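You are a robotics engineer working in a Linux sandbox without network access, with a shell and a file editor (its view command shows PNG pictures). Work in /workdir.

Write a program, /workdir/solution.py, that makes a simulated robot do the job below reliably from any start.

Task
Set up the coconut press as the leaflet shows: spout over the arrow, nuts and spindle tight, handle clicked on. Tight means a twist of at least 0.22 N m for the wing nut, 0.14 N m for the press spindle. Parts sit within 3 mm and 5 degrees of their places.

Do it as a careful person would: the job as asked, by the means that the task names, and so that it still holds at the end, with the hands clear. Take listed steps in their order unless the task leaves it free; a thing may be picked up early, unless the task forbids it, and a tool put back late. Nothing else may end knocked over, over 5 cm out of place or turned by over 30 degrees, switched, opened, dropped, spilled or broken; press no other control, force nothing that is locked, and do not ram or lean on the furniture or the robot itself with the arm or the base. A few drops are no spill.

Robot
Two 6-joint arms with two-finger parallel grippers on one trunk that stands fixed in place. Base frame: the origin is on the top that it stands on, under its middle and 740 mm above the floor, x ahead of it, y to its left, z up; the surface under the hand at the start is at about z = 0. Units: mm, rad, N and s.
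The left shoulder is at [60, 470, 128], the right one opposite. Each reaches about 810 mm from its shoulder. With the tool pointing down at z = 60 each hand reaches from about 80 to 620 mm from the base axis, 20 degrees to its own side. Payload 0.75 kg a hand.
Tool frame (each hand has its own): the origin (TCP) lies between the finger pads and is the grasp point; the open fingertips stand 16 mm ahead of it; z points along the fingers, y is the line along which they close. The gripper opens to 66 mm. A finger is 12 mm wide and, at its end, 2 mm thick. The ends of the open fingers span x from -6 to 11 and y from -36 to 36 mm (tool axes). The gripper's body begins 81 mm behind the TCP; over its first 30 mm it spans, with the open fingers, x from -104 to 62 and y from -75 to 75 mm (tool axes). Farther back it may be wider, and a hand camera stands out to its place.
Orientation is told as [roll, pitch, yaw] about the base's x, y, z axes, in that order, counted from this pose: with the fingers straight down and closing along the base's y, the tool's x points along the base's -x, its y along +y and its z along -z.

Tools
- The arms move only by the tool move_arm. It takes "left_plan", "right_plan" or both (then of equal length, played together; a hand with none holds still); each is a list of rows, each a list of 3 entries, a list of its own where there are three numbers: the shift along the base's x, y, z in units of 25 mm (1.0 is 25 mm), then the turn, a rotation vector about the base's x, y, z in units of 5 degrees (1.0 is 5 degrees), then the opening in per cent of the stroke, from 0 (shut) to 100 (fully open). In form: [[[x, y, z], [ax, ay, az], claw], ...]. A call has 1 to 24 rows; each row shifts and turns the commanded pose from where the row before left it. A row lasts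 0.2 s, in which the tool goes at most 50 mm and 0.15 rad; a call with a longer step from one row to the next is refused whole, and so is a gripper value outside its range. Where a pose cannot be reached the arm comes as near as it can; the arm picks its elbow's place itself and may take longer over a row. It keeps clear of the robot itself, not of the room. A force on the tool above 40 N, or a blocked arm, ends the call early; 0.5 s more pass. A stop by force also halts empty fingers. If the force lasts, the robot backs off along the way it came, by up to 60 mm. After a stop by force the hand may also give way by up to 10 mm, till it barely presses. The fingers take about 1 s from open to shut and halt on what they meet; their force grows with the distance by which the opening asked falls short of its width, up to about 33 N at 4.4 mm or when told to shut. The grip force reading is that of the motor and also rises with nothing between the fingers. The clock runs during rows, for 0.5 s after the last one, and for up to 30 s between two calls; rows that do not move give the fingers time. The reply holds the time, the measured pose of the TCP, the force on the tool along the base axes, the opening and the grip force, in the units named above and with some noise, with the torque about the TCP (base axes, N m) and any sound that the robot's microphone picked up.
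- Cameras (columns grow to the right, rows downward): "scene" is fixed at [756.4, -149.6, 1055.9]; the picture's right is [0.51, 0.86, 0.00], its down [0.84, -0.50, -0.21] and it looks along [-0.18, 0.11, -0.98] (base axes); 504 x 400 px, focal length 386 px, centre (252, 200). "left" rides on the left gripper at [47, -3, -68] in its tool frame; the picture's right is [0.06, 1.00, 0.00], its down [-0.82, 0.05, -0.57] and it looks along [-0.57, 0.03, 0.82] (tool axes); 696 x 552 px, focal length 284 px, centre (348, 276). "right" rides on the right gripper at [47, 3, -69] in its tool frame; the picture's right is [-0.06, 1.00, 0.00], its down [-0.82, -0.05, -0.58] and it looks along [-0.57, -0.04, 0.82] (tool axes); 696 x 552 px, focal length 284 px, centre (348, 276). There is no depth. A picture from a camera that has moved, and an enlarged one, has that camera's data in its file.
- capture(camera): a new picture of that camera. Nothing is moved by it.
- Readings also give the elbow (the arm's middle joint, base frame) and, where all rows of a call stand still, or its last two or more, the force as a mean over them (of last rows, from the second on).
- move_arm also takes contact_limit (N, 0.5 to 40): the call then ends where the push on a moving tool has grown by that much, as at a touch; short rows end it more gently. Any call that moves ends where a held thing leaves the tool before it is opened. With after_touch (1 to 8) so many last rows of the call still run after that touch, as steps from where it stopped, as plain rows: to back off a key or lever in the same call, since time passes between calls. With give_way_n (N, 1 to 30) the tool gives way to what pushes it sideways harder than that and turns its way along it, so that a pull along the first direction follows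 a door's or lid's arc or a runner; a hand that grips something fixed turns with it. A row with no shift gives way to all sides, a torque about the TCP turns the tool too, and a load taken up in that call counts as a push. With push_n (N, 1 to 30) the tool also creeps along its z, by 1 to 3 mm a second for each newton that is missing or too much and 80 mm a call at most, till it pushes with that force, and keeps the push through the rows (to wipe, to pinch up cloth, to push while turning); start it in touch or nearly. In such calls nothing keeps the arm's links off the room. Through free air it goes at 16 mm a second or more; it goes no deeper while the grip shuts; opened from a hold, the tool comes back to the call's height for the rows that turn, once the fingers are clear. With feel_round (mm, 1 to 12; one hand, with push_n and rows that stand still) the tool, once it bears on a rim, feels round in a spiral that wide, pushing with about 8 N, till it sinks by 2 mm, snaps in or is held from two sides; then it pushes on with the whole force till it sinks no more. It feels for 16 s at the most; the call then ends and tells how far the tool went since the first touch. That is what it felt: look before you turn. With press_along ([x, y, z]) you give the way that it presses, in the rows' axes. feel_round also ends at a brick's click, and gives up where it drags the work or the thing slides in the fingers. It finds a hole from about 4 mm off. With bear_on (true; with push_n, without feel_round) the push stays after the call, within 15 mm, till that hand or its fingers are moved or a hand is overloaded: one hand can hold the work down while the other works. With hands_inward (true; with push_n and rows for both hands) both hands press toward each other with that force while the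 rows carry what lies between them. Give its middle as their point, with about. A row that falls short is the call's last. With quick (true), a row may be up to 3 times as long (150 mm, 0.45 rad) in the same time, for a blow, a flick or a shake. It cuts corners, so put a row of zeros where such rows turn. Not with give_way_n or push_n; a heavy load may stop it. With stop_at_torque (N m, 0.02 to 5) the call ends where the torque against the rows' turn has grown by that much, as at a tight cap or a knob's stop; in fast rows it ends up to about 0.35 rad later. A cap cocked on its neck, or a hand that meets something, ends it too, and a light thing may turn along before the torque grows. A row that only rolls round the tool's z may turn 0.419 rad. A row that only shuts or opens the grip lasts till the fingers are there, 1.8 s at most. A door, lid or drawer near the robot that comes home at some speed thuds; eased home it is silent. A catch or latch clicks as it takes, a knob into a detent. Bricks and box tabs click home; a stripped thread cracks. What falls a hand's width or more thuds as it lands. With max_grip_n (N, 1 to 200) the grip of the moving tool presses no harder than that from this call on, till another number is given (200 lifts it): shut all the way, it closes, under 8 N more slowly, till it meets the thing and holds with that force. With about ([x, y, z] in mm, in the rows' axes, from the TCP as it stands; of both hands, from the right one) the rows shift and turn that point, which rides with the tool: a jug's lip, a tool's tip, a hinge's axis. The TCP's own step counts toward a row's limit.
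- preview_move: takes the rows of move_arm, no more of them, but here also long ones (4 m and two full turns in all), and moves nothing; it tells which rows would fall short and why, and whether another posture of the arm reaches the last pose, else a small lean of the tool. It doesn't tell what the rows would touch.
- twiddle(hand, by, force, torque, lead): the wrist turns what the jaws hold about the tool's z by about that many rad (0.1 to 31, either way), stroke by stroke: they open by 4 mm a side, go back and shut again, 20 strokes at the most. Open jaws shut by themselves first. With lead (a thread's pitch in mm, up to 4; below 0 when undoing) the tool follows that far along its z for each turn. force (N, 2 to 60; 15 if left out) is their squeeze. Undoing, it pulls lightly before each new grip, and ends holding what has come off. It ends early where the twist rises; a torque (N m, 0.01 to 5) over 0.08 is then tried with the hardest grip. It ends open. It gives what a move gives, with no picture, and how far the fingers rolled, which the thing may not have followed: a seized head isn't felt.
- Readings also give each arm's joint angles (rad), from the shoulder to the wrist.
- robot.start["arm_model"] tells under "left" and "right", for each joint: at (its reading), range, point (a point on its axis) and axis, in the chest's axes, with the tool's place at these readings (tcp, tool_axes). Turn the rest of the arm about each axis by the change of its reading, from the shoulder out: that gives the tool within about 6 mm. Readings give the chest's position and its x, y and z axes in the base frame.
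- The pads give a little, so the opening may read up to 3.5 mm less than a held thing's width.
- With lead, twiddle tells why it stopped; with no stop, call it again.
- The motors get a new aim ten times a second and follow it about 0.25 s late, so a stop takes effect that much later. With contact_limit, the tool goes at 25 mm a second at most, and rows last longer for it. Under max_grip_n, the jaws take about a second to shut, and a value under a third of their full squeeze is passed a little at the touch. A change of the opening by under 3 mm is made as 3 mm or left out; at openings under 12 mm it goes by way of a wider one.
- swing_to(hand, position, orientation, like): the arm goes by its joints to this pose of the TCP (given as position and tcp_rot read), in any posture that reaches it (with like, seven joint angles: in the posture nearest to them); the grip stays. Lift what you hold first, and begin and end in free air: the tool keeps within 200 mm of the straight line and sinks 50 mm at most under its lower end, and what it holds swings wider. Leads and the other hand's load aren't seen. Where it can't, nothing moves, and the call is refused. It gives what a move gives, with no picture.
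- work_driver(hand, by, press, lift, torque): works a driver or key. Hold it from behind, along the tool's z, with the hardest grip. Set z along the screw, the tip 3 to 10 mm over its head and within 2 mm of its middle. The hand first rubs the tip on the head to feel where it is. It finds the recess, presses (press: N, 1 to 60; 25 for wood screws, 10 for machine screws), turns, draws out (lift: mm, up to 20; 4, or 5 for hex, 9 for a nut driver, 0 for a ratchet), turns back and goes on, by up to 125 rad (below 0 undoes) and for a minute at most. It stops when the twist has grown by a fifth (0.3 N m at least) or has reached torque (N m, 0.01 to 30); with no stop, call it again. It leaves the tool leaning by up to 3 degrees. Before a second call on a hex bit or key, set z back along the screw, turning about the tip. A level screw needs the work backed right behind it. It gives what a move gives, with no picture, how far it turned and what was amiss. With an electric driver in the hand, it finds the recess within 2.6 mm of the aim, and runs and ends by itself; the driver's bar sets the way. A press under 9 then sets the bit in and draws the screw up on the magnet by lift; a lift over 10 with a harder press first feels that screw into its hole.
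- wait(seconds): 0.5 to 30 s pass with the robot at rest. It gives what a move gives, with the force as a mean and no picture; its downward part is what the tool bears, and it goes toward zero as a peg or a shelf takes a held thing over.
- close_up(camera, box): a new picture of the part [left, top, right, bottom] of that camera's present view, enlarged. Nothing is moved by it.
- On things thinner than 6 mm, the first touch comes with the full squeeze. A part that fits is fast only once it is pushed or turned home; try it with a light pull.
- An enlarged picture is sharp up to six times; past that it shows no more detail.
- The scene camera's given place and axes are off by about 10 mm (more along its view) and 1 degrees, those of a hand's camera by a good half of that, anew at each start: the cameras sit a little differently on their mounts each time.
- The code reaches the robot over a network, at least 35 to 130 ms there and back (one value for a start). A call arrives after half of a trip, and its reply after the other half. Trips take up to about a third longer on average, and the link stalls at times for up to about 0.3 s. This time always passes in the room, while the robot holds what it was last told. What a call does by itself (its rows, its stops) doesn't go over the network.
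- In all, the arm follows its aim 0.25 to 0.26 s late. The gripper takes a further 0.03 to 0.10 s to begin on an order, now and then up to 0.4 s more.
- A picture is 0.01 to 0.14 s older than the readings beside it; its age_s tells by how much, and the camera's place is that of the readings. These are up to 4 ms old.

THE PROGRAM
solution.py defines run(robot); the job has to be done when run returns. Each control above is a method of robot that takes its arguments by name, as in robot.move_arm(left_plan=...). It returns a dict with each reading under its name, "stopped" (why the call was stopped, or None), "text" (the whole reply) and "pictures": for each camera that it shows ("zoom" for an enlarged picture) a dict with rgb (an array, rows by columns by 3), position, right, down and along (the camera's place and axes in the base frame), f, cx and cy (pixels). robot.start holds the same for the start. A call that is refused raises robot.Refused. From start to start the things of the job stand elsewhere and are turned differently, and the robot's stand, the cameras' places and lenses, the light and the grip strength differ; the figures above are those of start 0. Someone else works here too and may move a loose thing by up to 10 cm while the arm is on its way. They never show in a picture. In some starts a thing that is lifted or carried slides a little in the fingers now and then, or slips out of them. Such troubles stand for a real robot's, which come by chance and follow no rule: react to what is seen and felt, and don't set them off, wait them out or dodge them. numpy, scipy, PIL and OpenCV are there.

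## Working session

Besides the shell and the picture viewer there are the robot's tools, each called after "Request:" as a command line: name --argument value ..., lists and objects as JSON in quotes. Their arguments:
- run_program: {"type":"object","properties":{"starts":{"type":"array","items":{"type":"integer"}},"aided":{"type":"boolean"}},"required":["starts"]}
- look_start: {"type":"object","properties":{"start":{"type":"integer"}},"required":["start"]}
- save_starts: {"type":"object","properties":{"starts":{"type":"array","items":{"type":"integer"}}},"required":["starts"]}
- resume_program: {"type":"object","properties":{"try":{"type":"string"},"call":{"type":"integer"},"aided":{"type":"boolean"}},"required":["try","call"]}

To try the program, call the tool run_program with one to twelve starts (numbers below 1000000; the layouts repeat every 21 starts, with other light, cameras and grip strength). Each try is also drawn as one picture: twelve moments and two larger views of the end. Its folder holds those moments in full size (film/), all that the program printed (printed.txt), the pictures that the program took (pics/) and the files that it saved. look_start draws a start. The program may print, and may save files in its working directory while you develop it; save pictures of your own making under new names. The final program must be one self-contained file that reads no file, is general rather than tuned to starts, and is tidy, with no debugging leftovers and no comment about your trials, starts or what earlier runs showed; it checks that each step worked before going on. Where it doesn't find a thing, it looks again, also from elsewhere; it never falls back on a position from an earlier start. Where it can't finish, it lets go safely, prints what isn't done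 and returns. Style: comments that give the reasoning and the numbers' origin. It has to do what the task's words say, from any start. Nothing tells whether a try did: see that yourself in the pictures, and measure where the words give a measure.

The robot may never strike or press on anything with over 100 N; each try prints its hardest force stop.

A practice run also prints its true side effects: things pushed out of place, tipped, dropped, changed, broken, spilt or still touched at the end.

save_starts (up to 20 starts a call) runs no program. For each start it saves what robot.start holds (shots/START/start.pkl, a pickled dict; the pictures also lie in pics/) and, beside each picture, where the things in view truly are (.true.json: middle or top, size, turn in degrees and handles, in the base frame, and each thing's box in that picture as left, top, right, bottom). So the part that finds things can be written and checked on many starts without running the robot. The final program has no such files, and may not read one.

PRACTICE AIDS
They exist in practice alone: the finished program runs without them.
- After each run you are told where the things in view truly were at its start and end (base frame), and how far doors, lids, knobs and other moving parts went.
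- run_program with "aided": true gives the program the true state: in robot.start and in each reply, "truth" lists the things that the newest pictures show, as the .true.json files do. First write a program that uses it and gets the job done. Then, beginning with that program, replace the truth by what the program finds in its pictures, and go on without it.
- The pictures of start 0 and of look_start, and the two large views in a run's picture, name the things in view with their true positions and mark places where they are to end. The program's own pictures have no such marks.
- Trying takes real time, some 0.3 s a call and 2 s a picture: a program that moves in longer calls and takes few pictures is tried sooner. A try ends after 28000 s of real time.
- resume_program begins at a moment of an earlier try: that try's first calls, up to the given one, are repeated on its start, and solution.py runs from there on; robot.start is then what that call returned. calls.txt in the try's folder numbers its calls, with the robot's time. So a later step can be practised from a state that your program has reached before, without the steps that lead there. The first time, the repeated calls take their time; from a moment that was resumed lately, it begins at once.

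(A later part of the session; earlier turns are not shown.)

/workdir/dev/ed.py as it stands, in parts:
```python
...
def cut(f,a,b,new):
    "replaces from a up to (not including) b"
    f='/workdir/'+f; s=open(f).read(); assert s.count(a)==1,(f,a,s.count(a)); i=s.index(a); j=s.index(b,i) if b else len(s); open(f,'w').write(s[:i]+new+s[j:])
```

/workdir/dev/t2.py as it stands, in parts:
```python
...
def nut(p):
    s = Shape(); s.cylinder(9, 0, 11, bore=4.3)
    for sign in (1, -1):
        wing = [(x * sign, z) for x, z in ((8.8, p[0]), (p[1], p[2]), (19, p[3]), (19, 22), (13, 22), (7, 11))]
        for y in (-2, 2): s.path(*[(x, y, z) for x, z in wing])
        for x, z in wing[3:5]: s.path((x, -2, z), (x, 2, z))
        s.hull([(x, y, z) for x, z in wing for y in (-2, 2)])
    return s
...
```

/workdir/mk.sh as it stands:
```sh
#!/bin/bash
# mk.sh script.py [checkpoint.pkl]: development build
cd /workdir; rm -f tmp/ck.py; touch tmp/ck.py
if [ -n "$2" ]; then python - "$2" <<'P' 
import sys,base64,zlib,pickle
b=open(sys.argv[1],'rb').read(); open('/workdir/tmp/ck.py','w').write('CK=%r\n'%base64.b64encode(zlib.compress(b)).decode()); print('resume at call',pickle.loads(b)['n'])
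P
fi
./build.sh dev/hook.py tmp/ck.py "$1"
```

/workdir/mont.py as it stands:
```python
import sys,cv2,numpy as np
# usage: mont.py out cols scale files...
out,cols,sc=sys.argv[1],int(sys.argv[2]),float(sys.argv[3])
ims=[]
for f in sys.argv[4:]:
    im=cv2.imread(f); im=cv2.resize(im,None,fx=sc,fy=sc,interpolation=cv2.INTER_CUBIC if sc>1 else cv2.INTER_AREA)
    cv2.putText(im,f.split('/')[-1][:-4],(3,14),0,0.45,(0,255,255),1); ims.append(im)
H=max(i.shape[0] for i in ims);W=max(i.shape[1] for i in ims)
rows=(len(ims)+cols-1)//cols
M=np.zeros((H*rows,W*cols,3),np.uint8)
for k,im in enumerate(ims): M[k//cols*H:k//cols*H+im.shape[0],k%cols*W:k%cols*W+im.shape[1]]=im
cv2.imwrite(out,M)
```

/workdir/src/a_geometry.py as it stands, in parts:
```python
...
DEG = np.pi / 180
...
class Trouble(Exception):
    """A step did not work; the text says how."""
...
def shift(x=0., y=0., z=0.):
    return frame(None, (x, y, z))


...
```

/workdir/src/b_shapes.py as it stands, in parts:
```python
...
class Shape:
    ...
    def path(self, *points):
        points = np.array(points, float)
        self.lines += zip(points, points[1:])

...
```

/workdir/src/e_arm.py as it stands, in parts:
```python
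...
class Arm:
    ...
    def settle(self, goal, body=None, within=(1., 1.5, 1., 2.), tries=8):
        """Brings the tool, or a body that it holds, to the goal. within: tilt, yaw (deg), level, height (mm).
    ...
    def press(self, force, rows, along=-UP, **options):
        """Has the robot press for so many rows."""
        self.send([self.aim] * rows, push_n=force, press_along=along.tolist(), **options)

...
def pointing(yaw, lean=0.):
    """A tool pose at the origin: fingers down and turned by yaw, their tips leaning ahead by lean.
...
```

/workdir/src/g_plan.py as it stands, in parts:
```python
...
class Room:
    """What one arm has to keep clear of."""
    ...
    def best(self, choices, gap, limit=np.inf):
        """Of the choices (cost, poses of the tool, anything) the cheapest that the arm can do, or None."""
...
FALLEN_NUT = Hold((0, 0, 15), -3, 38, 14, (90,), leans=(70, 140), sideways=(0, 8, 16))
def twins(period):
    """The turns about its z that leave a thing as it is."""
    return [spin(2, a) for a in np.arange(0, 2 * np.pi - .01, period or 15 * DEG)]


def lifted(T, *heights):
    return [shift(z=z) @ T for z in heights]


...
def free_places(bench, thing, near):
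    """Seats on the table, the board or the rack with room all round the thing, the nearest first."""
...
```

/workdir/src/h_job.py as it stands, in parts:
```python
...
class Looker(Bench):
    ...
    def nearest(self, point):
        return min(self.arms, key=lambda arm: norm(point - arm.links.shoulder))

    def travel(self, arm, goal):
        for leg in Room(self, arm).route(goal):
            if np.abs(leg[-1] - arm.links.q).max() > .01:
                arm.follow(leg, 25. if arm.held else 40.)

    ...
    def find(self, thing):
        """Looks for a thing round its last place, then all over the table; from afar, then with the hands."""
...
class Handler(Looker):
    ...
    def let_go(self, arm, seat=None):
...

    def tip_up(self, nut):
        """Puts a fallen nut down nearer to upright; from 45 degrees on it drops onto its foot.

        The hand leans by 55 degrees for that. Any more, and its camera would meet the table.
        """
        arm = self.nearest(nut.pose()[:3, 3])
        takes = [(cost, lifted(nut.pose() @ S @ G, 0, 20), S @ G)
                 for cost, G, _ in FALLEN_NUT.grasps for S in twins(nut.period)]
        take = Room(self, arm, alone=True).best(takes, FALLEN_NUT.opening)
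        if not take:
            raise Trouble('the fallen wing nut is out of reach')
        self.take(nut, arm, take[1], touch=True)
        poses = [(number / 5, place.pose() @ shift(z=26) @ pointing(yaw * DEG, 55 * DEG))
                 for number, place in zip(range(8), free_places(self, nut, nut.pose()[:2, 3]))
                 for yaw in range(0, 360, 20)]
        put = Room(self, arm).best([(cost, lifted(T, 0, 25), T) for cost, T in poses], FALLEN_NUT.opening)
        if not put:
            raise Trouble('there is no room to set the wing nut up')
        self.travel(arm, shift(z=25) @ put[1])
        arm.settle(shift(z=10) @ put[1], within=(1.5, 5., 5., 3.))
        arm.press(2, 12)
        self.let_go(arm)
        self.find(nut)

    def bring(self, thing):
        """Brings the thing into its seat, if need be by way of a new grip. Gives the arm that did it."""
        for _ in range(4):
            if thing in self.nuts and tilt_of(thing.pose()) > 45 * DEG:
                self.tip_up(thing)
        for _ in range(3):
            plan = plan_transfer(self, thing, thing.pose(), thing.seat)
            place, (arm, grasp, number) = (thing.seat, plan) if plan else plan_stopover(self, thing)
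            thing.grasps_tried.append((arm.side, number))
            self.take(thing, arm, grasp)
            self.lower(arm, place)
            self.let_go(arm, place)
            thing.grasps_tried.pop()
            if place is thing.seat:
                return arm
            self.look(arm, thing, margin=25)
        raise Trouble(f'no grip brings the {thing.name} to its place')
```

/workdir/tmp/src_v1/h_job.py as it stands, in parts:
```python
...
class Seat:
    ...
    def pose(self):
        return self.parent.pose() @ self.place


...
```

```bash
cd /workdir && cut -c1-220 runs/050_start22/printed.txt | head -150
```

```text
[88] take wing nut left lean 35/0 at [576.9 334.2  29. ]
   [92] left sees wing nut 0.79 n334 moved [ 0.4 -0.1 -0.3] [-1.7  2.3  0.5] err [2.5 0.  0.1] yaw -0.2 tilt 0.2/0
   gap 36.8 32.9
TOPPLED [([578.0, 262.0, 40.0], 92.0, 0), ([566.0, 314.0, 37.0], -28.0, 122)]
[112] find wing nut
   [118] left sees wing nut 0.72 n185 moved [-0.4  0.2 -0.9] [-0.2 -1.4 -1. ] err [ 1.5 -1.4 -0.7] yaw -0.3 tilt 121.8/122
   found [572.  320.9  42.1]  err [ 1.5 -1.4 -0.7] yaw -0.3 tilt 121.8/122
== top0 done at call 118, sim 240s real 61s
   roll 0.19510800818846197
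[118] take wing nut left lean 110/0 at [572.  320.9  42.1]
   [135] pressed 2 {'along': array([ 0.1,  0.2, -1. ])}
   gap 36.8 32.6
   [146] pressed 2 {}
[148] find wing nut
   found [428.7 405.4  42.2]  err [ 1.8  0.1 -0.7] yaw -0.2 tilt 122.4/122
TIPPED [([578.0, 262.0, 40.0], 92.0, 0), ([432.0, 413.0, 37.0], 147.0, 122)]
   roll 0.10366311286071356
[158] take wing nut left lean 140/0 at [428.7 405.4  42.2]
   [172] pressed 2 {'along': array([ 0.2,  0.2, -1. ])}
   gap 36.8 32.7
   [179] pressed 2 {}
[181] find wing nut
   [190] left sees wing nut 0.68 n180 moved [ 0.3 -0.5  0.1] [ 1.6 -1.2  0.9] err [1.2 0.2 0.5] yaw -20.5 tilt 90.2/90
   found [416.8 396.1  37.6]  err [1.2 0.2 0.5] yaw -20.5 tilt 90.2/90
TIPPED [([578.0, 262.0, 40.0], 92.0, 0), ([423.0, 404.0, 37.0], 138.0, 90)]
   roll -20.125467535698764
[191] take wing nut left lean 80/0 at [416.8 396.1  37.6]
   [209] pressed 2 {'along': array([ 0.1, -0.3, -0.9])}
   gap 36.8 33.1
   [214] STOPPED stopped in row 8 (left hand): the held thing left the tool; the commanded pose is now the measured one
Mishap the left arm was stopped in row 8 (left hand): the held thing left the tool; the commanded pose is now the measured one
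[215] recover
[220] take wing nut left lean 45/0 at [579.  260.6  29. ]
   gap 36.8 32.7
TOPPLED [([524.0, 277.0, 37.0], -26.0, 122), ([354.0, 343.0, 8.0], -56.0, 122)]
[245] find wing nut
   found [528.9 284.6  42.3]  err [ 0.7 -0.8 -0.5] yaw -0.4 tilt 121.6/122
== top1 done at call 251, sim 479s real 322s
   roll 0.19422209939736945
[251] take wing nut left lean 115/0 at [528.9 284.6  42.3]
   [262] pressed 2 {'along': array([ 0.1,  0.1, -1. ])}
   [265] left sees wing nut 0.73 n233 moved [ 0.   0.6 -1. ] [ 1.5 -0.4 -0.4] err [ 0.7  0.7 -0.6] yaw -1.1 tilt 122.0/122
   gap 36.8 32.6
   [271] pressed 2 {}
[273] find wing nut
   found [541.  269.5  42.4]  err [ 0.5 -0.9 -0.4] yaw -2.4 tilt 121.6/122
TIPPED [([541.0, 261.0, 37.0], 4.0, 122), ([354.0, 343.0, 8.0], -56.0, 122)]
   roll -1.2638261229551417
[284] take wing nut left lean 115/0 at [541.  269.5  42.4]
   [296] pressed 2 {'along': array([-0. ,  0.1, -1. ])}
   [299] left sees wing nut 0.75 n235 moved [ 0.1  2.9 -2.1] [ 3.8 -0.6 -0.2] err [ 0.4 -0.3 -0. ] yaw -1.3 tilt 122.0/122
   gap 36.8 32.8
   [302] STOPPED stopped in row 4 (left hand): the held thing left the tool; the commanded pose is now the measured one
Mishap the left arm was stopped in row 4 (left hand): the held thing left the tool; the commanded pose is now the measured one
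[303] recover
[310] find wing nut
   [316] left sees wing nut 0.71 n185 moved [ 0.2  0.5 -0. ] [-0.4 -0.9  1.2] err [ 2.   1.2 -0.7] yaw -0.6 tilt 122.1/122
   found [363.8 349.3  13.2]  err [ 2.   1.2 -0.7] yaw -0.6 tilt 122.1/122
== top2 done at call 316, sim 590s real 446s
   roll 0.24317396107765046
[316] take wing nut left lean 115/0 at [363.8 349.3  13.2]
   [325] pressed 2 {'along': array([ 0.1,  0.1, -1. ])}
   gap 36.8 33.3
   [334] pressed 2 {}
[336] find wing nut
   found [341.9 352.2  13.4]  err [ 1.5  1.8 -0.4] yaw -1.4 tilt 121.8/122
TIPPED [([542.0, 260.0, 37.0], 8.0, 122), ([340.0, 341.0, 8.0], -2.0, 122)]
   roll -0.6438329027345209
[346] take wing nut left lean 85/0 at [341.9 352.2  13.4]
   [351] left sees wing nut 0.78 n314 moved [0.7 0.1 0.8] [-0.8 -0.8 -1.4] err [ 0.8  3.4 -0.5] yaw -0.5 tilt 122.4/122
   [358] pressed 2 {'along': array([ 0. ,  0.6, -0.8])}
   [361] left sees wing nut 0.77 n216 moved [-0.7  0.4 -0.3] [ 1.2 -1.1 -0.4] err [ 0.6  2.7 -0.9] yaw -0.9 tilt 121.3/121
   gap 36.8 33.1
   [368] pressed 2 {}
[370] find wing nut
   [377] left sees wing nut 0.82 n196 moved [-0.3 -0.1  2. ] [-0.1 -0.1 -2.7] err [ 1.8  1.1 -0. ] yaw -1.2 tilt 0.0/0
   found [340.8 360.1  -0. ]  err [ 1.8  1.1 -0. ] yaw -1.2 tilt 0.0/0
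TIPPED [([542.0, 260.0, 37.0], 8.0, 122), ([339.0, 359.0, 11.0], 0.0, 0)]
[378] find wing nut
   found [541.4 268.8  42.4]  err [ 0.6 -0.4 -0.4] yaw -2.3 tilt 121.6/122
== top3 done at call 387, sim 734s real 583s
   roll -1.4974193501897117
[387] take wing nut left lean 120/0 at [541.4 268.8  42.4]
   [399] pressed 2 {'along': array([-0.,  0., -1.])}
   [402] left sees wing nut 0.74 n244 moved [-0.3  1.3 -1.6] [ 2.6 -0.5 -0.2] err [-0.6 -0.5 -0.9] yaw -2.0 tilt 121.5/122
   gap 36.8 33.3
   [408] pressed 2 {}
[410] find wing nut
   found [542.7 275.3  42.3]  err [ 1.1 -0.  -0.5] yaw -4.8 tilt 122.0/122
TIPPED [([542.0, 266.0, 37.0], 4.0, 122), ([339.0, 359.0, 11.0], 0.0, 0)]
   roll 2.8479950343600593
[420] take wing nut left lean 115/0 at [542.7 275.3  42.3]
   [431] pressed 2 {'along': array([-0. ,  0.1, -1. ])}
   gap 36.8 32.7
   [435] STOPPED stopped in row 4 (left hand): the held thing left the tool; the commanded pose is now the measured one
Mishap the left arm was stopped in row 4 (left hand): the held thing left the tool; the commanded pose is now the measured one
[436] recover
[441] take wing nut left lean 55/0 at [340.8 360.2  -0. ]
   [445] left sees wing nut 0.73 n346 moved [-0.5  0.1  0.9] [-1.6 -2.2  1. ] err [ 0.3 -0.5  0.4] yaw -0.4 tilt 0.2/0
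   gap 36.8 32.7
TOPPLED [([544.0, 303.0, 37.0], -29.0, 122), ([524.0, 363.0, 37.0], 4.0, 122)]
[462] find wing nut
   found [540.9 294.8  42.2]  err [ 1.4 -0.2 -0.7] yaw -0.4 tilt 122.5/122
== top4 done at call 468, sim 874s real 715s
   roll -0.0028488956760894793
[468] take wing nut left lean 105/0 at [540.9 294.8  42.2]
   [479] pressed 2 {'along': array([-0.1, -0.3, -1. ])}
   gap 36.8 32.9
   [490] pressed 2 {}
[492] find wing nut
   found [542.5 286.6  29. ]  err [ 1.5 -0.4 -0. ] yaw -0.2 tilt 0.0/0
TIPPED [([541.0, 287.0, 40.0], 177.0, 0), ([524.0, 363.0, 37.0], 4.0, 122)]
[503] find wing nut
   found [525.6 372.2  42.3]  err [ 2.  -0.1 -0.5] yaw -5.3 tilt 122.0/122
== top5 done at call 511, sim 974s real 818s
   roll 3.1846939658248576
[511] take wing nut left lean 95/0 at [525.6 372.2  42.3]
   [522] pressed 2 {'along': array([-0. ,  0.4, -0.9])}
   gap 36.8 33.2
   [533] pressed 2 {}
[535] find wing nut
   found [420.1 395.8  29. ]  err [ 2.1  0.8 -0. ] yaw -1.0 tilt 0.0/0
TIPPED [([541.0, 287.0, 40.0], 177.0, 0), ([418.0, 395.0, 40.0], 140.0, 0)]
                                                                                                                                                                                                                            
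```

```bash
cd /workdir && cat dev/ed.py && cat > tmp/e.py <<'E'
import sys; sys.path.insert(0,'dev')
from ed import *
cut('src/h_job.py','    def tip_up(self, nut):','    def bring(self, thing):','''    def tip_up(self, nut):
        """Puts a fallen nut down nearer to upright; from 50 degrees on it drops onto its foot.

        The hand leans back as far as it can to take it, and ahead by 55 degrees to put it down. Any
        more, and its camera would meet the table. The place leaves room to lean back for a next go.
        """
        arm = self.nearest(nut.pose()[:3, 3])
        takes = [(5 * cost, lifted(nut.pose() @ S @ G, 0, 20), S @ G)
                 for cost, G, _ in FALLEN_NUT.grasps for S in twins(nut.period)]
        take = Room(self, arm, alone=True).best(takes, FALLEN_NUT.opening)
        if not take:
            raise Trouble('the fallen wing nut is out of reach')
        self.take(nut, arm, take[1], touch=True)
        puts = []
        for number, place in zip(range(12), free_places(self, nut, nut.pose()[:2, 3])):
            for yaw in range(0, 360, 20):
                ahead, back = (place.pose() @ shift(z=26) @ pointing(yaw * DEG, lean * DEG) for lean in (55, -28))
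                puts.append((number / 5, [*lifted(ahead, 0, 25), back], ahead))
        put = Room(self, arm).best(puts, FALLEN_NUT.opening)
        if not put:
            raise Trouble('there is no room to set the wing nut up')
        self.travel(arm, shift(z=25) @ put[1])
        arm.settle(shift(z=10) @ put[1], within=(1.5, 5., 5., 3.))
        arm.press(2, 12)
        self.let_go(arm)
        self.find(nut)

''')
E
python tmp/e.py; grep -n "def bring" -B3 src/h_job.py; sed -i 's/SEED=1/SEED=2/' dev/r18.py; ./mk.sh dev/r18.py runs/043_start22/ck_0prep.pkl
```

```text
def sub(f,a,b,n=1):
    f='/workdir/'+f; s=open(f).read(); assert s.count(a)==n,(f,a,s.count(a)); open(f,'w').write(s.replace(a,b))
def cut(f,a,b,new):
    "replaces from a up to (not including) b"
    f='/workdir/'+f; s=open(f).read(); assert s.count(a)==1,(f,a,s.count(a)); i=s.index(a); j=s.index(b,i) if b else len(s); open(f,'w').write(s[:i]+new+s[j:])
403-        self.let_go(arm)
404-        self.find(nut)
405-
406:    def bring(self, thing):
resume at call 86
2282 solution.py
```

Request:
resume_program --try "043_start22" --call 86 --aided true

```text
start 22: the program ran to its end; ended at 464 s after 135 calls; force stops 0; side effects: none; picture: runs/051_start22/film.png
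truly, at the start (base frame, mm): coconut press base middle [530.0, 59.0, 80.0], turned 88.0 degrees; drip pan middle [599.0, -180.0, 23.0], turned 90.0 degrees; pierced basket middle [399.0, -335.0, 45.0], turned -38.0 degrees; grated coconut bundle middle [646.0, -292.0, 38.0], turned 78.0 degrees; pressing plate middle [527.0, -306.0, 28.0], turned 15.0 degrees; cross beam middle [656.0, 329.0, 41.0], turned 92.0 degrees; wing nut middle [578.0, 262.0, 40.0], turned 92.0 degrees; wing nut middle [576.0, 336.0, 40.0], turned 92.0 degrees; press spindle middle [493.0, 404.0, 49.0], turned 92.0 degrees; red press handle middle [477.0, 293.0, 37.0], turned 92.0 degrees; coconut press leaflet middle [178.0, 41.0, 133.0], turned 88.0 degrees; press parts board middle [530.0, -235.0, 5.0], turned 90.0 degrees; press parts rack middle [555.0, 346.0, 15.0], turned 92.0 degrees
truly, at the end (base frame, mm): coconut press base middle [349.0, 27.0, 80.0], turned 88.0 degrees; drip pan middle [599.0, -180.0, 23.0], turned 90.0 degrees; pierced basket middle [399.0, -335.0, 45.0], turned -38.0 degrees; grated coconut bundle middle [646.0, -292.0, 38.0], turned 78.0 degrees; pressing plate middle [527.0, -306.0, 28.0], turned 15.0 degrees; cross beam middle [656.0, 329.0, 41.0], turned 92.0 degrees; wing nut middle [589.0, 168.0, 11.0], turned -35.0 degrees; wing nut middle [489.0, 343.0, 40.0], turned 82.0 degrees; press spindle middle [493.0, 404.0, 49.0], turned 92.0 degrees; red press handle middle [473.0, 293.0, 37.0], turned 92.0 degrees; press parts rack middle [555.0, 346.0, 15.0], turned 92.0 degrees; press parts board middle [530.0, -235.0, 5.0], turned 90.0 degrees
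```

```bash
cd /workdir && cut -c1-220 runs/051_start22/printed.txt | grep -v sees | head -70
```

```text
[88] take wing nut left lean 35/0 at [576.9 334.2  29. ]
   gap 36.8 32.8
TOPPLED [([578.0, 262.0, 40.0], 92.0, 0), ([505.0, 271.0, 37.0], -68.0, 122)]
[111] find wing nut
   found [515.4 273.7  42.1]  err [ 1.7 -0.7 -0.8] yaw 0.4 tilt 122.2/122
== top0 done at call 117, sim 239s real 57s
   roll 0.45548208192772466
[117] take wing nut left lean 135/8 at [515.4 273.7  42.1]
   [126] pressed 2 {'along': array([-0.2,  0. , -1. ])}
   gap 37.4 33.4
   [133] STOPPED stopped in row 10 (left hand): the held thing left the tool; the commanded pose is now the measured one
Mishap the left arm was stopped in row 10 (left hand): the held thing left the tool; the commanded pose is now the measured one
[134] recover
[139] take wing nut left lean 45/0 at [579.4 259.9  29. ]
   gap 36.8 33.0
TOPPLED [([589.0, 168.0, 11.0], -35.0, 0), ([489.0, 343.0, 40.0], 82.0, 0)]
[166] find wing nut
   found [589.7 166.7  -0. ]  err [ 0.7 -1.3 -0. ] yaw -0.9 tilt 0.0/0
== top1 done at call 172, sim 334s real 159s
[172] find wing nut
   search wing nut False [511.8 316.5 122.6] 
   search wing nut False [511.8 316.5 122.6] 
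   search wing nut False [511.8 316.5 122.6] 
   search wing nut False [511.8 316.5 122.6] 
   search wing nut False [410.  213.8   8.9] 
   search wing nut False [410.  213.8   8.9] 
   search wing nut False [410.  213.8   8.9] 
   search wing nut False [410.  213.8   8.9] 
   search wing nut False [410.  213.8   8.9] 
   search wing nut False [504.5 418.6  37.8] 
   found [403.4 456.    8.8]  err [-74.6 113.3 -31.3] yaw 20.8 tilt 90.8/0
== top2 done at call 215, sim 455s real 299s
   roll 11.198428338660836
Mishap the fallen wing nut is out of reach
[215] recover
Traceback (most recent call last):
  File "solution.py", line 2252, in run
    try: script(job)
         ~~~~~~^^^^^
  File "solution.py", line 2276, in script
    if tilt_of(t.pose())<.7: topple(j,t,rng,(500,600,230,400),14,(75,105))
                             ~~~~~~^^^^^^^^^^^^^^^^^^^^^^^^^^^^^^^^^^^^^^^
  File "solution.py", line 2263, in topple
    j.take(t,arm,b[1]); R=Room(j,arm)
                 ~^^^
TypeError: 'NoneType' object is not subscriptable
== fail done at call 221, sim 464s real 305s
                                                                                                                                                                                                                            
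```

```bash
cd /workdir && cut -c1-220 runs/051_start22/printed.txt | sed -n 15,50p; ls runs/051_start22 | grep -E "^o0(1[6-9]|2)" | tr '\n' ' '; cat src/f_bench.py
```

```text
[134] recover
[139] take wing nut left lean 45/0 at [579.4 259.9  29. ]
   gap 36.8 33.0
TOPPLED [([589.0, 168.0, 11.0], -35.0, 0), ([489.0, 343.0, 40.0], 82.0, 0)]
[166] find wing nut
   [172] left sees wing nut 0.74 n211 moved [ 0.2 -0.2  1.2] [ 0.6  1.2 -2.2] err [ 0.7 -1.3 -0. ] yaw -0.9 tilt 0.0/0
   found [589.7 166.7  -0. ]  err [ 0.7 -1.3 -0. ] yaw -0.9 tilt 0.0/0
== top1 done at call 172, sim 334s real 159s
[172] find wing nut
   search wing nut False [511.8 316.5 122.6] 
   search wing nut False [511.8 316.5 122.6] 
   search wing nut False [511.8 316.5 122.6] 
   search wing nut False [511.8 316.5 122.6] 
   [184] left sees wing nut 0.08 n116 NO moved [-0.3 -0.5 -1.4] [-0.1  0.  -0.3] err [ -69.2 -124.3  -31.1] yaw 18.3 tilt 90.0/0
   search wing nut False [410.  213.8   8.9] 
   search wing nut False [410.  213.8   8.9] 
   search wing nut False [410.  213.8   8.9] 
   search wing nut False [410.  213.8   8.9] 
   search wing nut False [410.  213.8   8.9] 
   [199] left sees wing nut 0.40 n31 moved [ 0.5  1.  -3.1] [-0.6 -0.1  0.1] err [ 8.1 67.5 -2.2] yaw 26.1 tilt 89.8/0
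   [203] left sees wing nut 0.45 n67 NO moved [ 0.7  0.9 10.3] [-1.4 -0.3 -0.9] err [ 8.1 67.5 -2.2] yaw 26.1 tilt 89.8/0
   search wing nut False [504.5 418.6  37.8] 
   [215] left sees wing nut 0.67 n77 moved [ 1.3 -0.2 -7. ] [-1.3  0.5 -1.2] err [-74.6 113.3 -31.3] yaw 20.8 tilt 90.8/0
   found [403.4 456.    8.8]  err [-74.6 113.3 -31.3] yaw 20.8 tilt 90.8/0
== top2 done at call 215, sim 455s real 299s
   roll 11.198428338660836
Mishap the fallen wing nut is out of reach
[215] recover
Traceback (most recent call last):
  File "solution.py", line 2252, in run
    try: script(job)
         ~~~~~~^^^^^
  File "solution.py", line 2276, in script
    if tilt_of(t.pose())<.7: topple(j,t,rng,(500,600,230,400),14,(75,105))
                             ~~~~~~^^^^^^^^^^^^^^^^^^^^^^^^^^^^^^^^^^^^^^^
  File "solution.py", line 2263, in topple
o0172.jpg o0184.jpg o0199.jpg o0203.jpg o0215.jpg # ---------------------------------------------------------------- looking

class Bench:
    """The arms, the cameras and the things on the table."""

    def __init__(self, robot):
        self.robot, self.known = robot, Filter()
        self.left, self.right = self.arms = [Arm(robot, side, self.known) for side in ('left', 'right')]
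        picture = Picture(robot.start['pictures']['scene'])
        self.scene = Camera(self.known, 'scene', None, picture.read, spread(.8, .8, 8., 14.), picture)
        half = np.pi
        self.things = [Thing(self.known, *kind) for kind in (
            ('base', base_shape(), half), ('leaflet', leaflet_shape(), 2 * half),
            ('board', slab_shape(BOARD_TOP), half), ('rack', slab_shape(RACK_TOP), half),
            ('pan', pan_shape(), 2 * half), ('basket', basket_shape(), 0, (90, 0)), ('plate', plate_shape(), 0),
            ('bundle', bundle_shape(), 0, (90, 0)), ('beam', beam_shape(), half), ('handle', handle_shape(), half),
            ('spindle', spindle_shape(), half / 2, (80, 0), (80, 45)),
            *[('wing nut', nut_shape(), half, (90, -18), (90, 18), (122, 0))] * 2)]
        (self.base, self.leaflet, self.board, self.rack, self.pan, self.basket, self.plate, self.bundle,
         self.beam, self.handle, self.spindle, *self.nuts) = self.things

    def shoot(self, camera, points=None, margin=0.):
        """A new picture; enlarged to just show these points of the room and a margin in mm."""
        if points is None:
            data = self.robot.capture(camera=camera.name)['pictures'][camera.name]
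        else:
            wide, C = camera.wide, apply(inv(camera.pose()), points)
            uv, pad = wide.project(C), margin * wide.f / np.maximum(C[:, 2:], 30)
            lo, hi = np.clip([(uv - pad).min(0), (uv + pad).max(0)], 0, wide.size)
            half = wide.size / 2 * np.clip(((hi - lo) / wide.size).max(), 1 / 6, 1)
            middle = np.clip((lo + hi) / 2, half, wide.size - half)
            box = np.round(np.r_[middle - half, middle + half]).astype(int).tolist()
            data = self.robot.close_up(camera=camera.name, box=box)['pictures']['zoom']
        picture = Picture(data)
        for arm in self.arms:
            if camera is arm.camera:  # the joints may have crept since the last move
                arm.take_pose(picture.read @ inv(camera.nominal))
        return picture

    def matcher(self, camera, picture, thing):
        """A matcher that leaves out what the arms and the other things hide."""
        view = inv(camera.pose())
        screens = [(other.shape, view @ other.pose(), 0.) for other in self.things if other.found and other is not thing]
        for arm in self.arms:
            if camera is arm.camera:
                screens.append((finger_shape(round(arm.gap, 1)), view @ arm.pose(), -.7))
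            else:
                screens += [(shape, view @ T, -4.) for shape, T in arm.solids()]
        return Matcher(picture, thing.shape, screens)

    def accept(self, camera, body, seen, information):
        # However many pixels agree, a shape is no truer than about 0.2 mm and 0.2 degrees; the bundle is lumpy.
        floor = spread(1., 1., .6, .6) if body is self.bundle else spread(.2, .2, .2, .2)
        self.known.update(body, camera, seen, np.linalg.solve(np.eye(6) + information @ floor, information))

    def observe(self, camera, picture, thing, least=.35, moved=None):
        """Looks for the thing where it is expected, and learns from it. True if it is there.

        moved: the covariance of a mishap that may have befallen it, tried where the fit is poor.
        """
        matcher, expected = self.matcher(camera, picture, thing), inv(camera.pose()) @ thing.pose()
        # A search that is too narrow ends on the wrong edges, so it covers more than the doubt.
        doubt = 3 * self.known.doubt(thing, camera)
        found = matcher.find(expected, doubt)
        if moved is not None and found[0] < .65:
            wider = matcher.find(expected, doubt + moved)
            if wider[0] > max(found[0] + .06, least):
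                found = wider
                thing.loosen(moved)
        if found[0] >= least:
            self.accept(camera, thing, *found[1:])
        return found[0] >= least

    def observe_turn(self, camera, picture, thing):
        """Tries every turn about its axis, since most edges of a pan, a nut or the spindle fit at any."""
        if thing in (self.pan, self.spindle, *self.nuts):
            matcher, seen = self.matcher(camera, picture, thing), inv(camera.pose()) @ thing.pose()
            turns = np.arange(0, thing.period, (2 if thing is self.pan else 5) * DEG)
            matches = [matcher.match(seen @ spin(2, turn)) for turn in turns]
            # A sum of what exceeds chance, for a mean would favour the turns that hide the spout.
            scores = [(match - .15).sum() / (len(matches[0]) + 10) for match in matches]
            if max(scores) > scores[0] + .015:
                thing.move(spin(2, turns[np.argmax(scores)]))
                thing.loosen(spread(0, 3., 0, 0))
                self.observe(camera, picture, thing)

    def observe_fingers(self, arm, picture):
        """The fingers in their own camera's picture tell where that camera sits on the hand."""
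        matcher = Matcher(picture, finger_edges(arm.gap))
        share, seen, information = matcher.find(inv(arm.camera.place), self.known.doubt(arm.tool, arm.camera))
        if share > .6:
            self.accept(arm.camera, arm.tool, seen, information)
        return share > .6

    def resting(self, thing, x, y, yaw, tilt=0., roll=0.):
        """The pose of a thing that stands or lies at this place, and the doubt that goes with it."""
        T, z, doubt = shift(x, y) @ spin(2, yaw) @ spin(0, tilt) @ spin(2, roll), 0., spread(.05, 10., 30., .1)
        if thing in (self.base, self.leaflet, self.board, self.rack):
            return T, doubt
        radius = np.abs(thing.shape.skin[:, 0]).max()
        for slab, top in ((self.board, BOARD_TOP), (self.rack, RACK_TOP), (self.base, BASE_TOP)):
            outside = (np.abs(apply(inv(slab.pose()), (x, y, 0))) - slab.shape.bounds[1])[:2].max()
            if slab.found and outside < -6:
                z = top
            elif slab.found and outside < radius and slab is self.board:  # it may stand aslant on the edge
                z, doubt = .7 * top, spread(8., 10., 30., 2.5)
        if tilt:
            z -= apply(T, thing.shape.skin)[:, 2].min()
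        elif thing.at_seat((x, y)):  # let fall, it may have stuck on the way in
            short = min(thing.seat.mouth / 2, 10)
            z, doubt = thing.seat.pose()[2, 3] + short, spread(4., 10., 30., short)
        elif thing is self.spindle and z == RACK_TOP:
            z -= SPINDLE_SUNK
        return shift(z=z) @ T, doubt

    def candidates(self, camera, picture, thing, area, turns):
        """The likeliest poses of the thing within the area (x0, x1, y0, y1), of the turns (yaw, tilt, roll).

        Gives for each the share, pose and information of its fit, and the resting pose with its doubt.
        """
        matcher, view = self.matcher(camera, picture, thing), inv(camera.pose())
        distance = norm(apply(view, (np.mean(area[:2]), np.mean(area[2:]), 0)))
        stride, pixel = min(70., distance / 8), distance / picture.f
        cell = int(np.clip(thing.shape.radius / 25 / pixel, 2, 6))
        bare, slid = Matcher(picture, thing.shape), []
        for x in np.arange(area[0] + stride / 2, area[1] + stride / 2, stride):
            for y in np.arange(area[2] + stride / 2, area[3] + stride / 2, stride):
                for turn in turns:
                    W = self.resting(thing, x, y, *turn)[0]
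                    match, T = bare.slide(view @ W, in_axes(W, spread(0, 0, 30., 0)), .7 * stride / pixel, cell)
                    slid.append((match, *(camera.pose() @ T)[:2, 3], *turn))
        found, tried = [], []
        for _, x, y, yaw, tilt, roll in sorted(slid, reverse=True):
            W, doubt = self.resting(thing, x, y, yaw, tilt, roll)
            if any(norm((W - V)[:2, 3]) < 8 and norm((W - V)[:3, :3]) < .42 for V in tried) or self.occupied(thing, W):
                continue
            tried.append(W)
            rolled = spread(2., 15., .5, .5) if tilt else 0
            near = in_axes(W, spread(.7, 0, 0, 5.) + np.minimum(doubt, spread(8., 4., 4., 10.))) + rolled
            found.append((*matcher.find(view @ W, near), W, in_axes(W, doubt) + rolled))
            if len(tried) == 6:
                break
        return found

    def occupied(self, thing, T):
        """Whether another part is known to be where this one would be."""
        if thing in (self.leaflet, self.board, self.rack) or thing.at_seat(T[:3, 3]):
            return False
        others = [t for t in self.things if t.found and t not in (thing, self.leaflet, self.board, self.rack)]
        return any(t.shape.distance(apply(inv(t.pose()) @ T, thing.shape.skin)).min() < -1.2
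                   or norm(t.pose()[:3, 3] - T[:3, 3]) < 15 for t in others)

    def search(self, thing, views, yaw=(0., np.pi), least=.4, fallen=False):
        """Finds a thing that is turned by yaw[0] +- yaw[1] in one of the views (camera, picture, area)."""
        span = min(2 * yaw[1], thing.period)
        n = 1 + int(span * np.clip(thing.shape.radius / 10, 3, 12))
        kinds = [[(yaw[0] + span * ((k + .5) / n - .5), 0., 0.) for k in range(n)]]
        if fallen:
            kinds += [[np.multiply((a, *fall), DEG) for a in range(0, 360, 10)] for fall in thing.falls]
        thing.found = False
        found = [(*f, camera, picture) for camera, picture, area in views for turns in kinds
                 for f in self.candidates(camera, picture, thing, area, turns) if f[0] >= least]
        if found:
            # Most things land on their feet, so a standing pose gets a bonus.
            _, seen, information, W, doubt, camera, picture = max(found, key=lambda f: f[0] + .12 * f[3][2, 2])
            thing.put(None, W, doubt)
            self.accept(camera, thing, seen, information)
            self.observe_turn(camera, picture, thing)
            thing.found = True
        return thing.found
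```

```bash
cd /workdir && ls runs/051_start22/ | tr '\n' ' '; ls runs/051_start22/pics | tr '\n' ' '; cat dev/off.py; cat dev/s4.py
```

```text
calls.txt ck_fail.pkl ck_top0.pkl ck_top1.pkl ck_top2.pkl film film.png o0092.jpg o0095.jpg o0100.jpg o0117.jpg o0120.jpg o0123.jpg o0129.jpg o0144.jpg o0147.jpg o0152.jpg o0172.jpg o0184.jpg o0199.jpg o0203.jpg o0215.jpg p0092.pkl p0095.pkl p0100.pkl p0112.pkl p0117.pkl p0120.pkl p0123.pkl p0129.pkl p0144.pkl p0147.pkl p0152.pkl p0167.pkl p0172.pkl p0176.pkl p0177.pkl p0178.pkl p0179.pkl p0180.pkl p0184.pkl p0188.pkl p0189.pkl p0190.pkl p0191.pkl p0195.pkl p0199.pkl p0203.pkl p0206.pkl p0210.pkl p0215.pkl pics printed.txt solution.py trace.txt 108_zoom.json 108_zoom.png 114_zoom.json 114_zoom.png 118_zoom.json 118_zoom.png 123_zoom.json 123_zoom.png 136_scene.json 136_scene.png 137_zoom.json 137_zoom.png 143_zoom.json 143_zoom.png 146_zoom.json 146_zoom.png 149_zoom.json 149_zoom.png 156_zoom.json 156_zoom.png 173_zoom.json 173_zoom.png 176_zoom.json 176_zoom.png 181_zoom.json 181_zoom.png 197_scene.json 197_scene.png 198_zoom.json 198_zoom.png 203_zoom.json 203_zoom.png 208_zoom.json 208_zoom.png 209_zoom.json 209_zoom.png 210_zoom.json 210_zoom.png 211_zoom.json 211_zoom.png 212_zoom.json 212_zoom.png 217_zoom.json 217_zoom.png 221_zoom.json 221_zoom.png 222_zoom.json 222_zoom.png 223_zoom.json 223_zoom.png 225_zoom.json 225_zoom.png 229_zoom.json 229_zoom.png 234_zoom.json 234_zoom.png 238_zoom.json 238_zoom.png 242_zoom.json 242_zoom.png 246_zoom.json 246_zoom.png 252_zoom.json 252_zoom.png import sys,pickle,glob,json,time; sys.path.insert(0,"/workdir")
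from solution import *
np.set_printoptions(precision=1,suppress=True,linewidth=200)
SH=dict(base=base_shape(),leaflet=leaflet_shape(),board=slab_shape(10),rack=slab_shape(29),pan=pan_shape(),basket=basket_shape(),plate=plate_shape(),bundle=bundle_shape(),beam=beam_shape(),handle=handle_shape(),spindle=spindle_shape()); SH['wing nut']=nut_shape()
def load(run,n):
    D=pickle.load(open(f'/workdir/runs/{run}/p{n:04d}.pkl','rb')); R=D['read']
    D['pic']=Picture(dict(rgb=cv2.imdecode(D['rgb'],1),f=D['f'],cx=D['centre'][0]+.5,cy=D['centre'][1]+.5,right=R[:3,0],down=R[:3,1],along=R[:3,2],position=R[:3,3]))
    D['th']={t[0]:t[2] for t in D['things']}; D['tr']={t['name']:np.array(t['centre']) for t in D['truth'] or []}
    return D
def matcher(D,name,shape=None):
    view=inv(D['campose']); sc=[(SH[t[0]],view@t[2],0.) for t in D['things'] if t[1] and t[0]!=name]
    if D['cam']!='scene':
        T,gap,q=D['arms'][D['cam']=='right']; sc.append((finger_shape(round(gap,1)),view@T,-.7))
    return Matcher(D['pic'],shape or SH[name],sc)
def draw(D,m,T,f):
    im=D['pic'].rgb[:,:,::-1].copy()
    for u in m.visible(T,7)[1]: cv2.circle(im,(int(round(u[0]*16)),int(round(u[1]*16))),14,(0,255,0),-1,cv2.LINE_AA,4)
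    cv2.imwrite(f,im)
class R: pass
from off import *
import off, ck
def job_for(run,n,ckf='ck_0prep.pkl',ckrun=None):
    D=off.load(run,n); j=ck.job_at(f'runs/{ckrun or run}/{ckf}')
    for t,(name,found,T,_) in zip(j.things,D['things']): t.parent=None; t.place=T; t.found=found
    for a,(T,gap,q) in zip(j.arms,D['arms']): a.links.q=q; a.gap=gap
    cam=dict(scene=j.scene,left=j.left.camera,right=j.right.camera)[D['cam']]
    cam.place=D['campose'] if cam.parent is None else inv(cam.parent.pose())@D['campose']
    return D,j,cam
_c=Bench.candidates
def cand(self,camera,picture,thing,*a):
    r=_c(self,camera,picture,thing,*a)
    for f in sorted(r,key=lambda f:-f[0])[:3]:
        T=camera.pose()@f[1]; print('     ',f'{f[0]:.2f}',T[:3,3],f'tilt {tilt_of(T)/DEG:.0f} n',len(self.matcher(camera,picture,thing).visible(f[1],4)[0]),len(Matcher(picture,thing.shape).visible(f[1],4)[0]))
    return r
Bench.candidates=cand
if __name__=='__main__':
  for n,name in((510,'basket'),(199,'basket'),(480,'nut'),(486,'nut'),(507,'spindle')):
    D,j,cam=job_for('048_start22' if n==510 else '047_start22',n,'ck_dropped.pkl','047_start22'); t=j.nuts[1] if name=='nut' else getattr(j,name)
    side=np.clip(8*t.shape.radius,150,400); C=D['campose']; d=C[:3,:3]@np.r_[(D['pic'].size/2-D['pic'].centre)/D['pic'].f,1]; mid=(C[:3,3]+d*(30-C[2,3])/d[2])[:2]
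    t0=time.time(); print(n,name); j.search(t,[(cam,D['pic'],tuple(np.add.outer(mid,(-side/2,side/2)).flat))],least=.5,fallen=True); print(t.found,t.pose()[:3,3],round(time.time()-t0,1))
```

```bash
cd /workdir && cat src/c_vision.py
```

```text
# ---------------------------------------------------------------- pictures

def doubled(normal):
    """Each direction with its angle doubled, so that an edge counts alike from both sides."""
    return np.c_[normal[:, 0] ** 2 - normal[:, 1] ** 2, 2 * normal[:, 0] * normal[:, 1]].astype(np.float32)


class Picture:
    def __init__(self, data):
        self.rgb = np.asarray(data['rgb'])
        self.f, self.centre = data['f'], np.array([data['cx'], data['cy']]) - .5
        axes = np.stack([data['right'], data['down'], data['along']], 1)
        self.read = frame(Rotation.from_matrix(axes).as_matrix(), data['position'])
        self.size = np.array(self.rgb.shape[1::-1])
        # On a log scale an edge in the shade counts like one in the light. Colour gets more
        # weight than brightness, since the edge of a shadow has little of it.
        log = np.log(self.rgb.astype(np.float32) + 25)
        grey = log.mean(2, keepdims=True)
        self.log = .7 * grey + 2 * (log - grey)
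        self.cache = {}

    def project(self, P):
        return self.centre + self.f * P[..., :2] / np.maximum(P[..., 2:], 1e-3)

    def gradients(self, blur):
        if blur not in self.cache:
            smooth = cv2.GaussianBlur(self.log, (0, 0), blur)
            self.cache[blur] = [cv2.Sobel(smooth, -1, *d, scale=.31 * blur) for d in ((1, 0), (0, 1))]
        return self.cache[blur]

    def directions(self, cell):
        """Per cell of pixels, the edges' direction as a doubled angle; of length 1 for a clear edge."""
        if ('directions', cell) not in self.cache:
            gx, gy = self.gradients(max(1., .6 * cell))
            z = (gx * gx - gy * gy).sum(2) + 2j * (gx * gy).sum(2)
            z = z / (np.abs(z) + .1 ** 2)
            z = cv2.GaussianBlur(np.dstack([z.real, z.imag]), (0, 0), .5 * cell)
            self.cache['directions', cell] = z[::cell, ::cell].copy()
        return self.cache['directions', cell]

    def nearest_edges(self, uv, normal, reach):
        """For each point the way along its normal to the likeliest edge, and that edge's clearness."""
        s = np.arange(-int(reach) - 2, int(reach) + 3, dtype=np.float32)
        at = (uv[:, None] + s[None, :, None] * normal[:, None]).astype(np.float32)
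        gx, gy = (cv2.remap(g, at[..., 0], at[..., 1], cv2.INTER_CUBIC)
                  for g in self.gradients(1. if reach < 6 else 1.5))
        nx, ny = normal[:, 0, None, None], normal[:, 1, None, None]
        # An edge counts only where it runs within 30 degrees of the expected one.
        g = np.sqrt(np.maximum(((gx * nx + gy * ny) ** 2 - 3 * (gy * nx - gx * ny) ** 2).sum(2), 0))
        mid = g[:, 1:-1]
        clear = (mid >= g[:, :-2]) * (mid > g[:, 2:]) * mid ** 2 / (mid ** 2 + .08 ** 2)
        k = (clear * mid ** .25 * np.exp(-.5 * (s[1:-1] / (.6 * reach)) ** 2)).argmax(1)
        rows = np.arange(len(uv))
        a, b, c = g[rows, k], g[rows, k + 1], g[rows, k + 2]
        return s[k + 1] + np.clip(.5 * (a - c) / np.minimum(a - 2 * b + c, -1e-9), -.5, .5), clear[rows, k]

    def best_shift(self, uv, normal, reach, cell):
        """The shift of up to reach pixels that lays an outline best on the edges, and the match."""
        r = int(reach / cell) + 1
        field = np.pad(self.directions(cell), ((r + 1, r + 1), (r + 1, r + 1), (0, 0)))
        total = np.zeros((2 * r + 1, 2 * r + 1), np.float32)
        for (u, v), want in zip(np.round(uv / cell).astype(int) + 1, doubled(normal)):
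            total += field[v:v + 2 * r + 1, u:u + 2 * r + 1] @ want
        v, u = np.unravel_index(total.argmax(), total.shape)
        return np.array([u - r, v - r]) * cell, total[v, u] / (len(uv) + 10)


class Matcher:
    """Fits one shape to one picture. Poses are those of the shape in the camera's frame."""

    def __init__(self, picture, shape, screens=()):
        self.picture, self.shape, self.screens = picture, shape, screens

    def visible(self, T, pixels):
        """The edge points in view, about pixels apart: own frame, place and normal in the picture."""
        pic, eye = self.picture, inv(T)[:3, 3]
        P, tangent = self.shape.outline(eye, max(pixels * norm(eye) / pic.f, .3))
        C = apply(T, P)
        uv = pic.project(C)
        normal = unit((pic.project(C + .05 * tangent @ T[:3, :3].T) - uv)[:, ::-1] * (1, -1))
        seen = (C[:, 2] > 10) & (uv > 3).all(1) & (uv < pic.size - 4).all(1) & ~self.shape.hides(P, eye)
        for shape, place, skin in self.screens:
            seen[seen] = ~shape.hides(apply(inv(place), C[seen]), inv(place)[:3, 3], skin)
        return P[seen], uv[seen], normal[seen]

    def rates(self, T, P, way):
        """How many pixels each point moves along its way, per small motion of the shape."""
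        C = apply(T, P)
        g = np.c_[way, -(way * C[:, :2]).sum(1) / C[:, 2]] * self.picture.f / C[:, 2:] @ T[:3, :3]
        return np.c_[np.cross(P, g), g]

    def match(self, T):
        """For each point of the outline at T, how well the picture's edge there runs along it; 1 at best."""
        _, uv, normal = self.visible(T, 3)
        at = np.vstack([uv / 2, (0, 0)]).astype(np.float32)  # remap refuses an empty list
        return (cv2.remap(self.picture.directions(2), at[None], None, cv2.INTER_LINEAR)[0, :-1] * doubled(normal)).sum(1)

    def slide(self, T, doubt, reach, cell):
        """T moved by the best shift in the picture, in the way that its covariance makes likeliest."""
        P, uv, normal = self.visible(T, 2.5 * cell)
        if len(P) < 8:
            return 0., T
        step, match = self.picture.best_shift(uv, normal, reach, cell)
        J = np.array([self.rates(T, P, np.tile(way, (len(P), 1))).mean(0) for way in np.eye(2)])
        return match, T @ motion(doubt @ J.T @ np.linalg.solve(J @ doubt @ J.T + 1e-3 * np.eye(2), step))

    def fit(self, T, expected, doubt, reach):
        """Draws T onto the edges. Gives the share of the outline found, the pose and its information."""
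        prior = np.linalg.inv(doubt + 1e-10 * np.eye(6))
        for reach in np.maximum(reach * .7 ** np.arange(7), 3):
            P, uv, normal = self.visible(T, 4)
            if len(P) < 12:
                return 0., T, np.zeros((6, 6))
            # The shapes are true to about 0.2 mm, the edges to about a pixel.
            noise = np.hypot(1., .2 * self.picture.f / np.median(apply(T, P)[:, 2]))
            off, clear = self.picture.nearest_edges(uv, normal, max(reach, 2 * noise))
            J, x = self.rates(T, P, normal), np.zeros(6)
            for scale in (.6, .6, .3, .3, .3):
                miss = (off - J @ x) / max(scale * reach, noise)
                weight = clear / (1 + miss ** 2) ** 2 / (2 * noise) ** 2
                information = J.T @ (J * weight[:, None])
                x = np.linalg.solve(information + prior, J.T @ (weight * off) + prior @ numbers(inv(T) @ expected))
            T = T @ motion(x)
        # Points that crowd together, as on a ring seen edge-on, count as one.
        count = 1 / KDTree(uv).query_ball_point(uv, 2., return_length=True)
        return count @ (clear * np.exp(-.5 * ((off - J @ x) / noise) ** 2)) / (count.sum() + 9), T, information

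    def guesses(self, expected, doubt, P, normal):
        """A few poses whose edges run like the picture's: the best of random draws, bred from coarse to fine."""
        pic, random = self.picture, np.random.default_rng(0)
        J, prior = self.rates(expected, P, normal), np.linalg.inv(doubt + 1e-10 * np.eye(6))
        reach = np.sqrt(np.percentile(((J @ doubt) * J).sum(1), 90))
        best, brood, scatter = np.zeros((1, 6)), 6000, doubt
        for cell in [cell for cell in (12, 8, 8, 5, 5) if cell < reach / 1.5] + [3, 3, 2, 2]:
            steps = random.multivariate_normal(np.zeros(6), scatter, brood * len(best), check_valid='ignore')
            X = np.vstack([best, np.repeat(best, brood, 0) + steps])
            moved = P @ Rotation.from_rotvec(-X[:, :3]).as_matrix() + X[:, None, 3:]
            at = (pic.project(apply(expected, moved)) / cell).astype(np.float32)
            match = (cv2.remap(pic.directions(cell), at, None, cv2.INTER_LINEAR) * doubled(normal)).sum((1, 2))
            best = X[np.argsort(.01 * ((X @ prior) * X).sum(1) - match / (len(P) + 10))[:100]]
            brood, scatter = 14, np.linalg.inv(2 * prior + J.T @ J / len(P) / (.4 * cell) ** 2)
        unlike = []
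        for x in best:
            if all(norm(J @ (x - y)) > 3 * np.sqrt(len(P)) for y in unlike):
                unlike.append(x)
        return [expected @ motion(x) for x in unlike[:4]]

    def find(self, expected, doubt):
        """Like fit, from starting points that cover the doubt about the expected pose."""
        def worth(found):
            """A fit far from the expected pose may lie on the wrong edges, so it has to be that much better."""
            way = numbers(inv(expected) @ found[1])
            return found[0] - .015 * way @ np.linalg.solve(doubt + 1e-10 * np.eye(6), way)

        P, _, normal = self.visible(expected, 6)
        if len(P) < 8:
            return 0., expected, np.zeros((6, 6))
        some = slice(None, None, 1 + len(P) // 120)
        fits = [self.fit(T, expected, doubt, 7) for T in self.guesses(expected, doubt, P[some], normal[some])]
        return max([self.fit(expected, expected, doubt, 8), *fits], key=worth)
```

```bash
cd /workdir && python mont.py tmp/m.png 2 0.9 runs/051_start22/pics/198_zoom.png runs/051_start22/o0215.jpg runs/051_start22/o0129.jpg runs/051_start22/o0123.jpg
```

```text
(no output)
```

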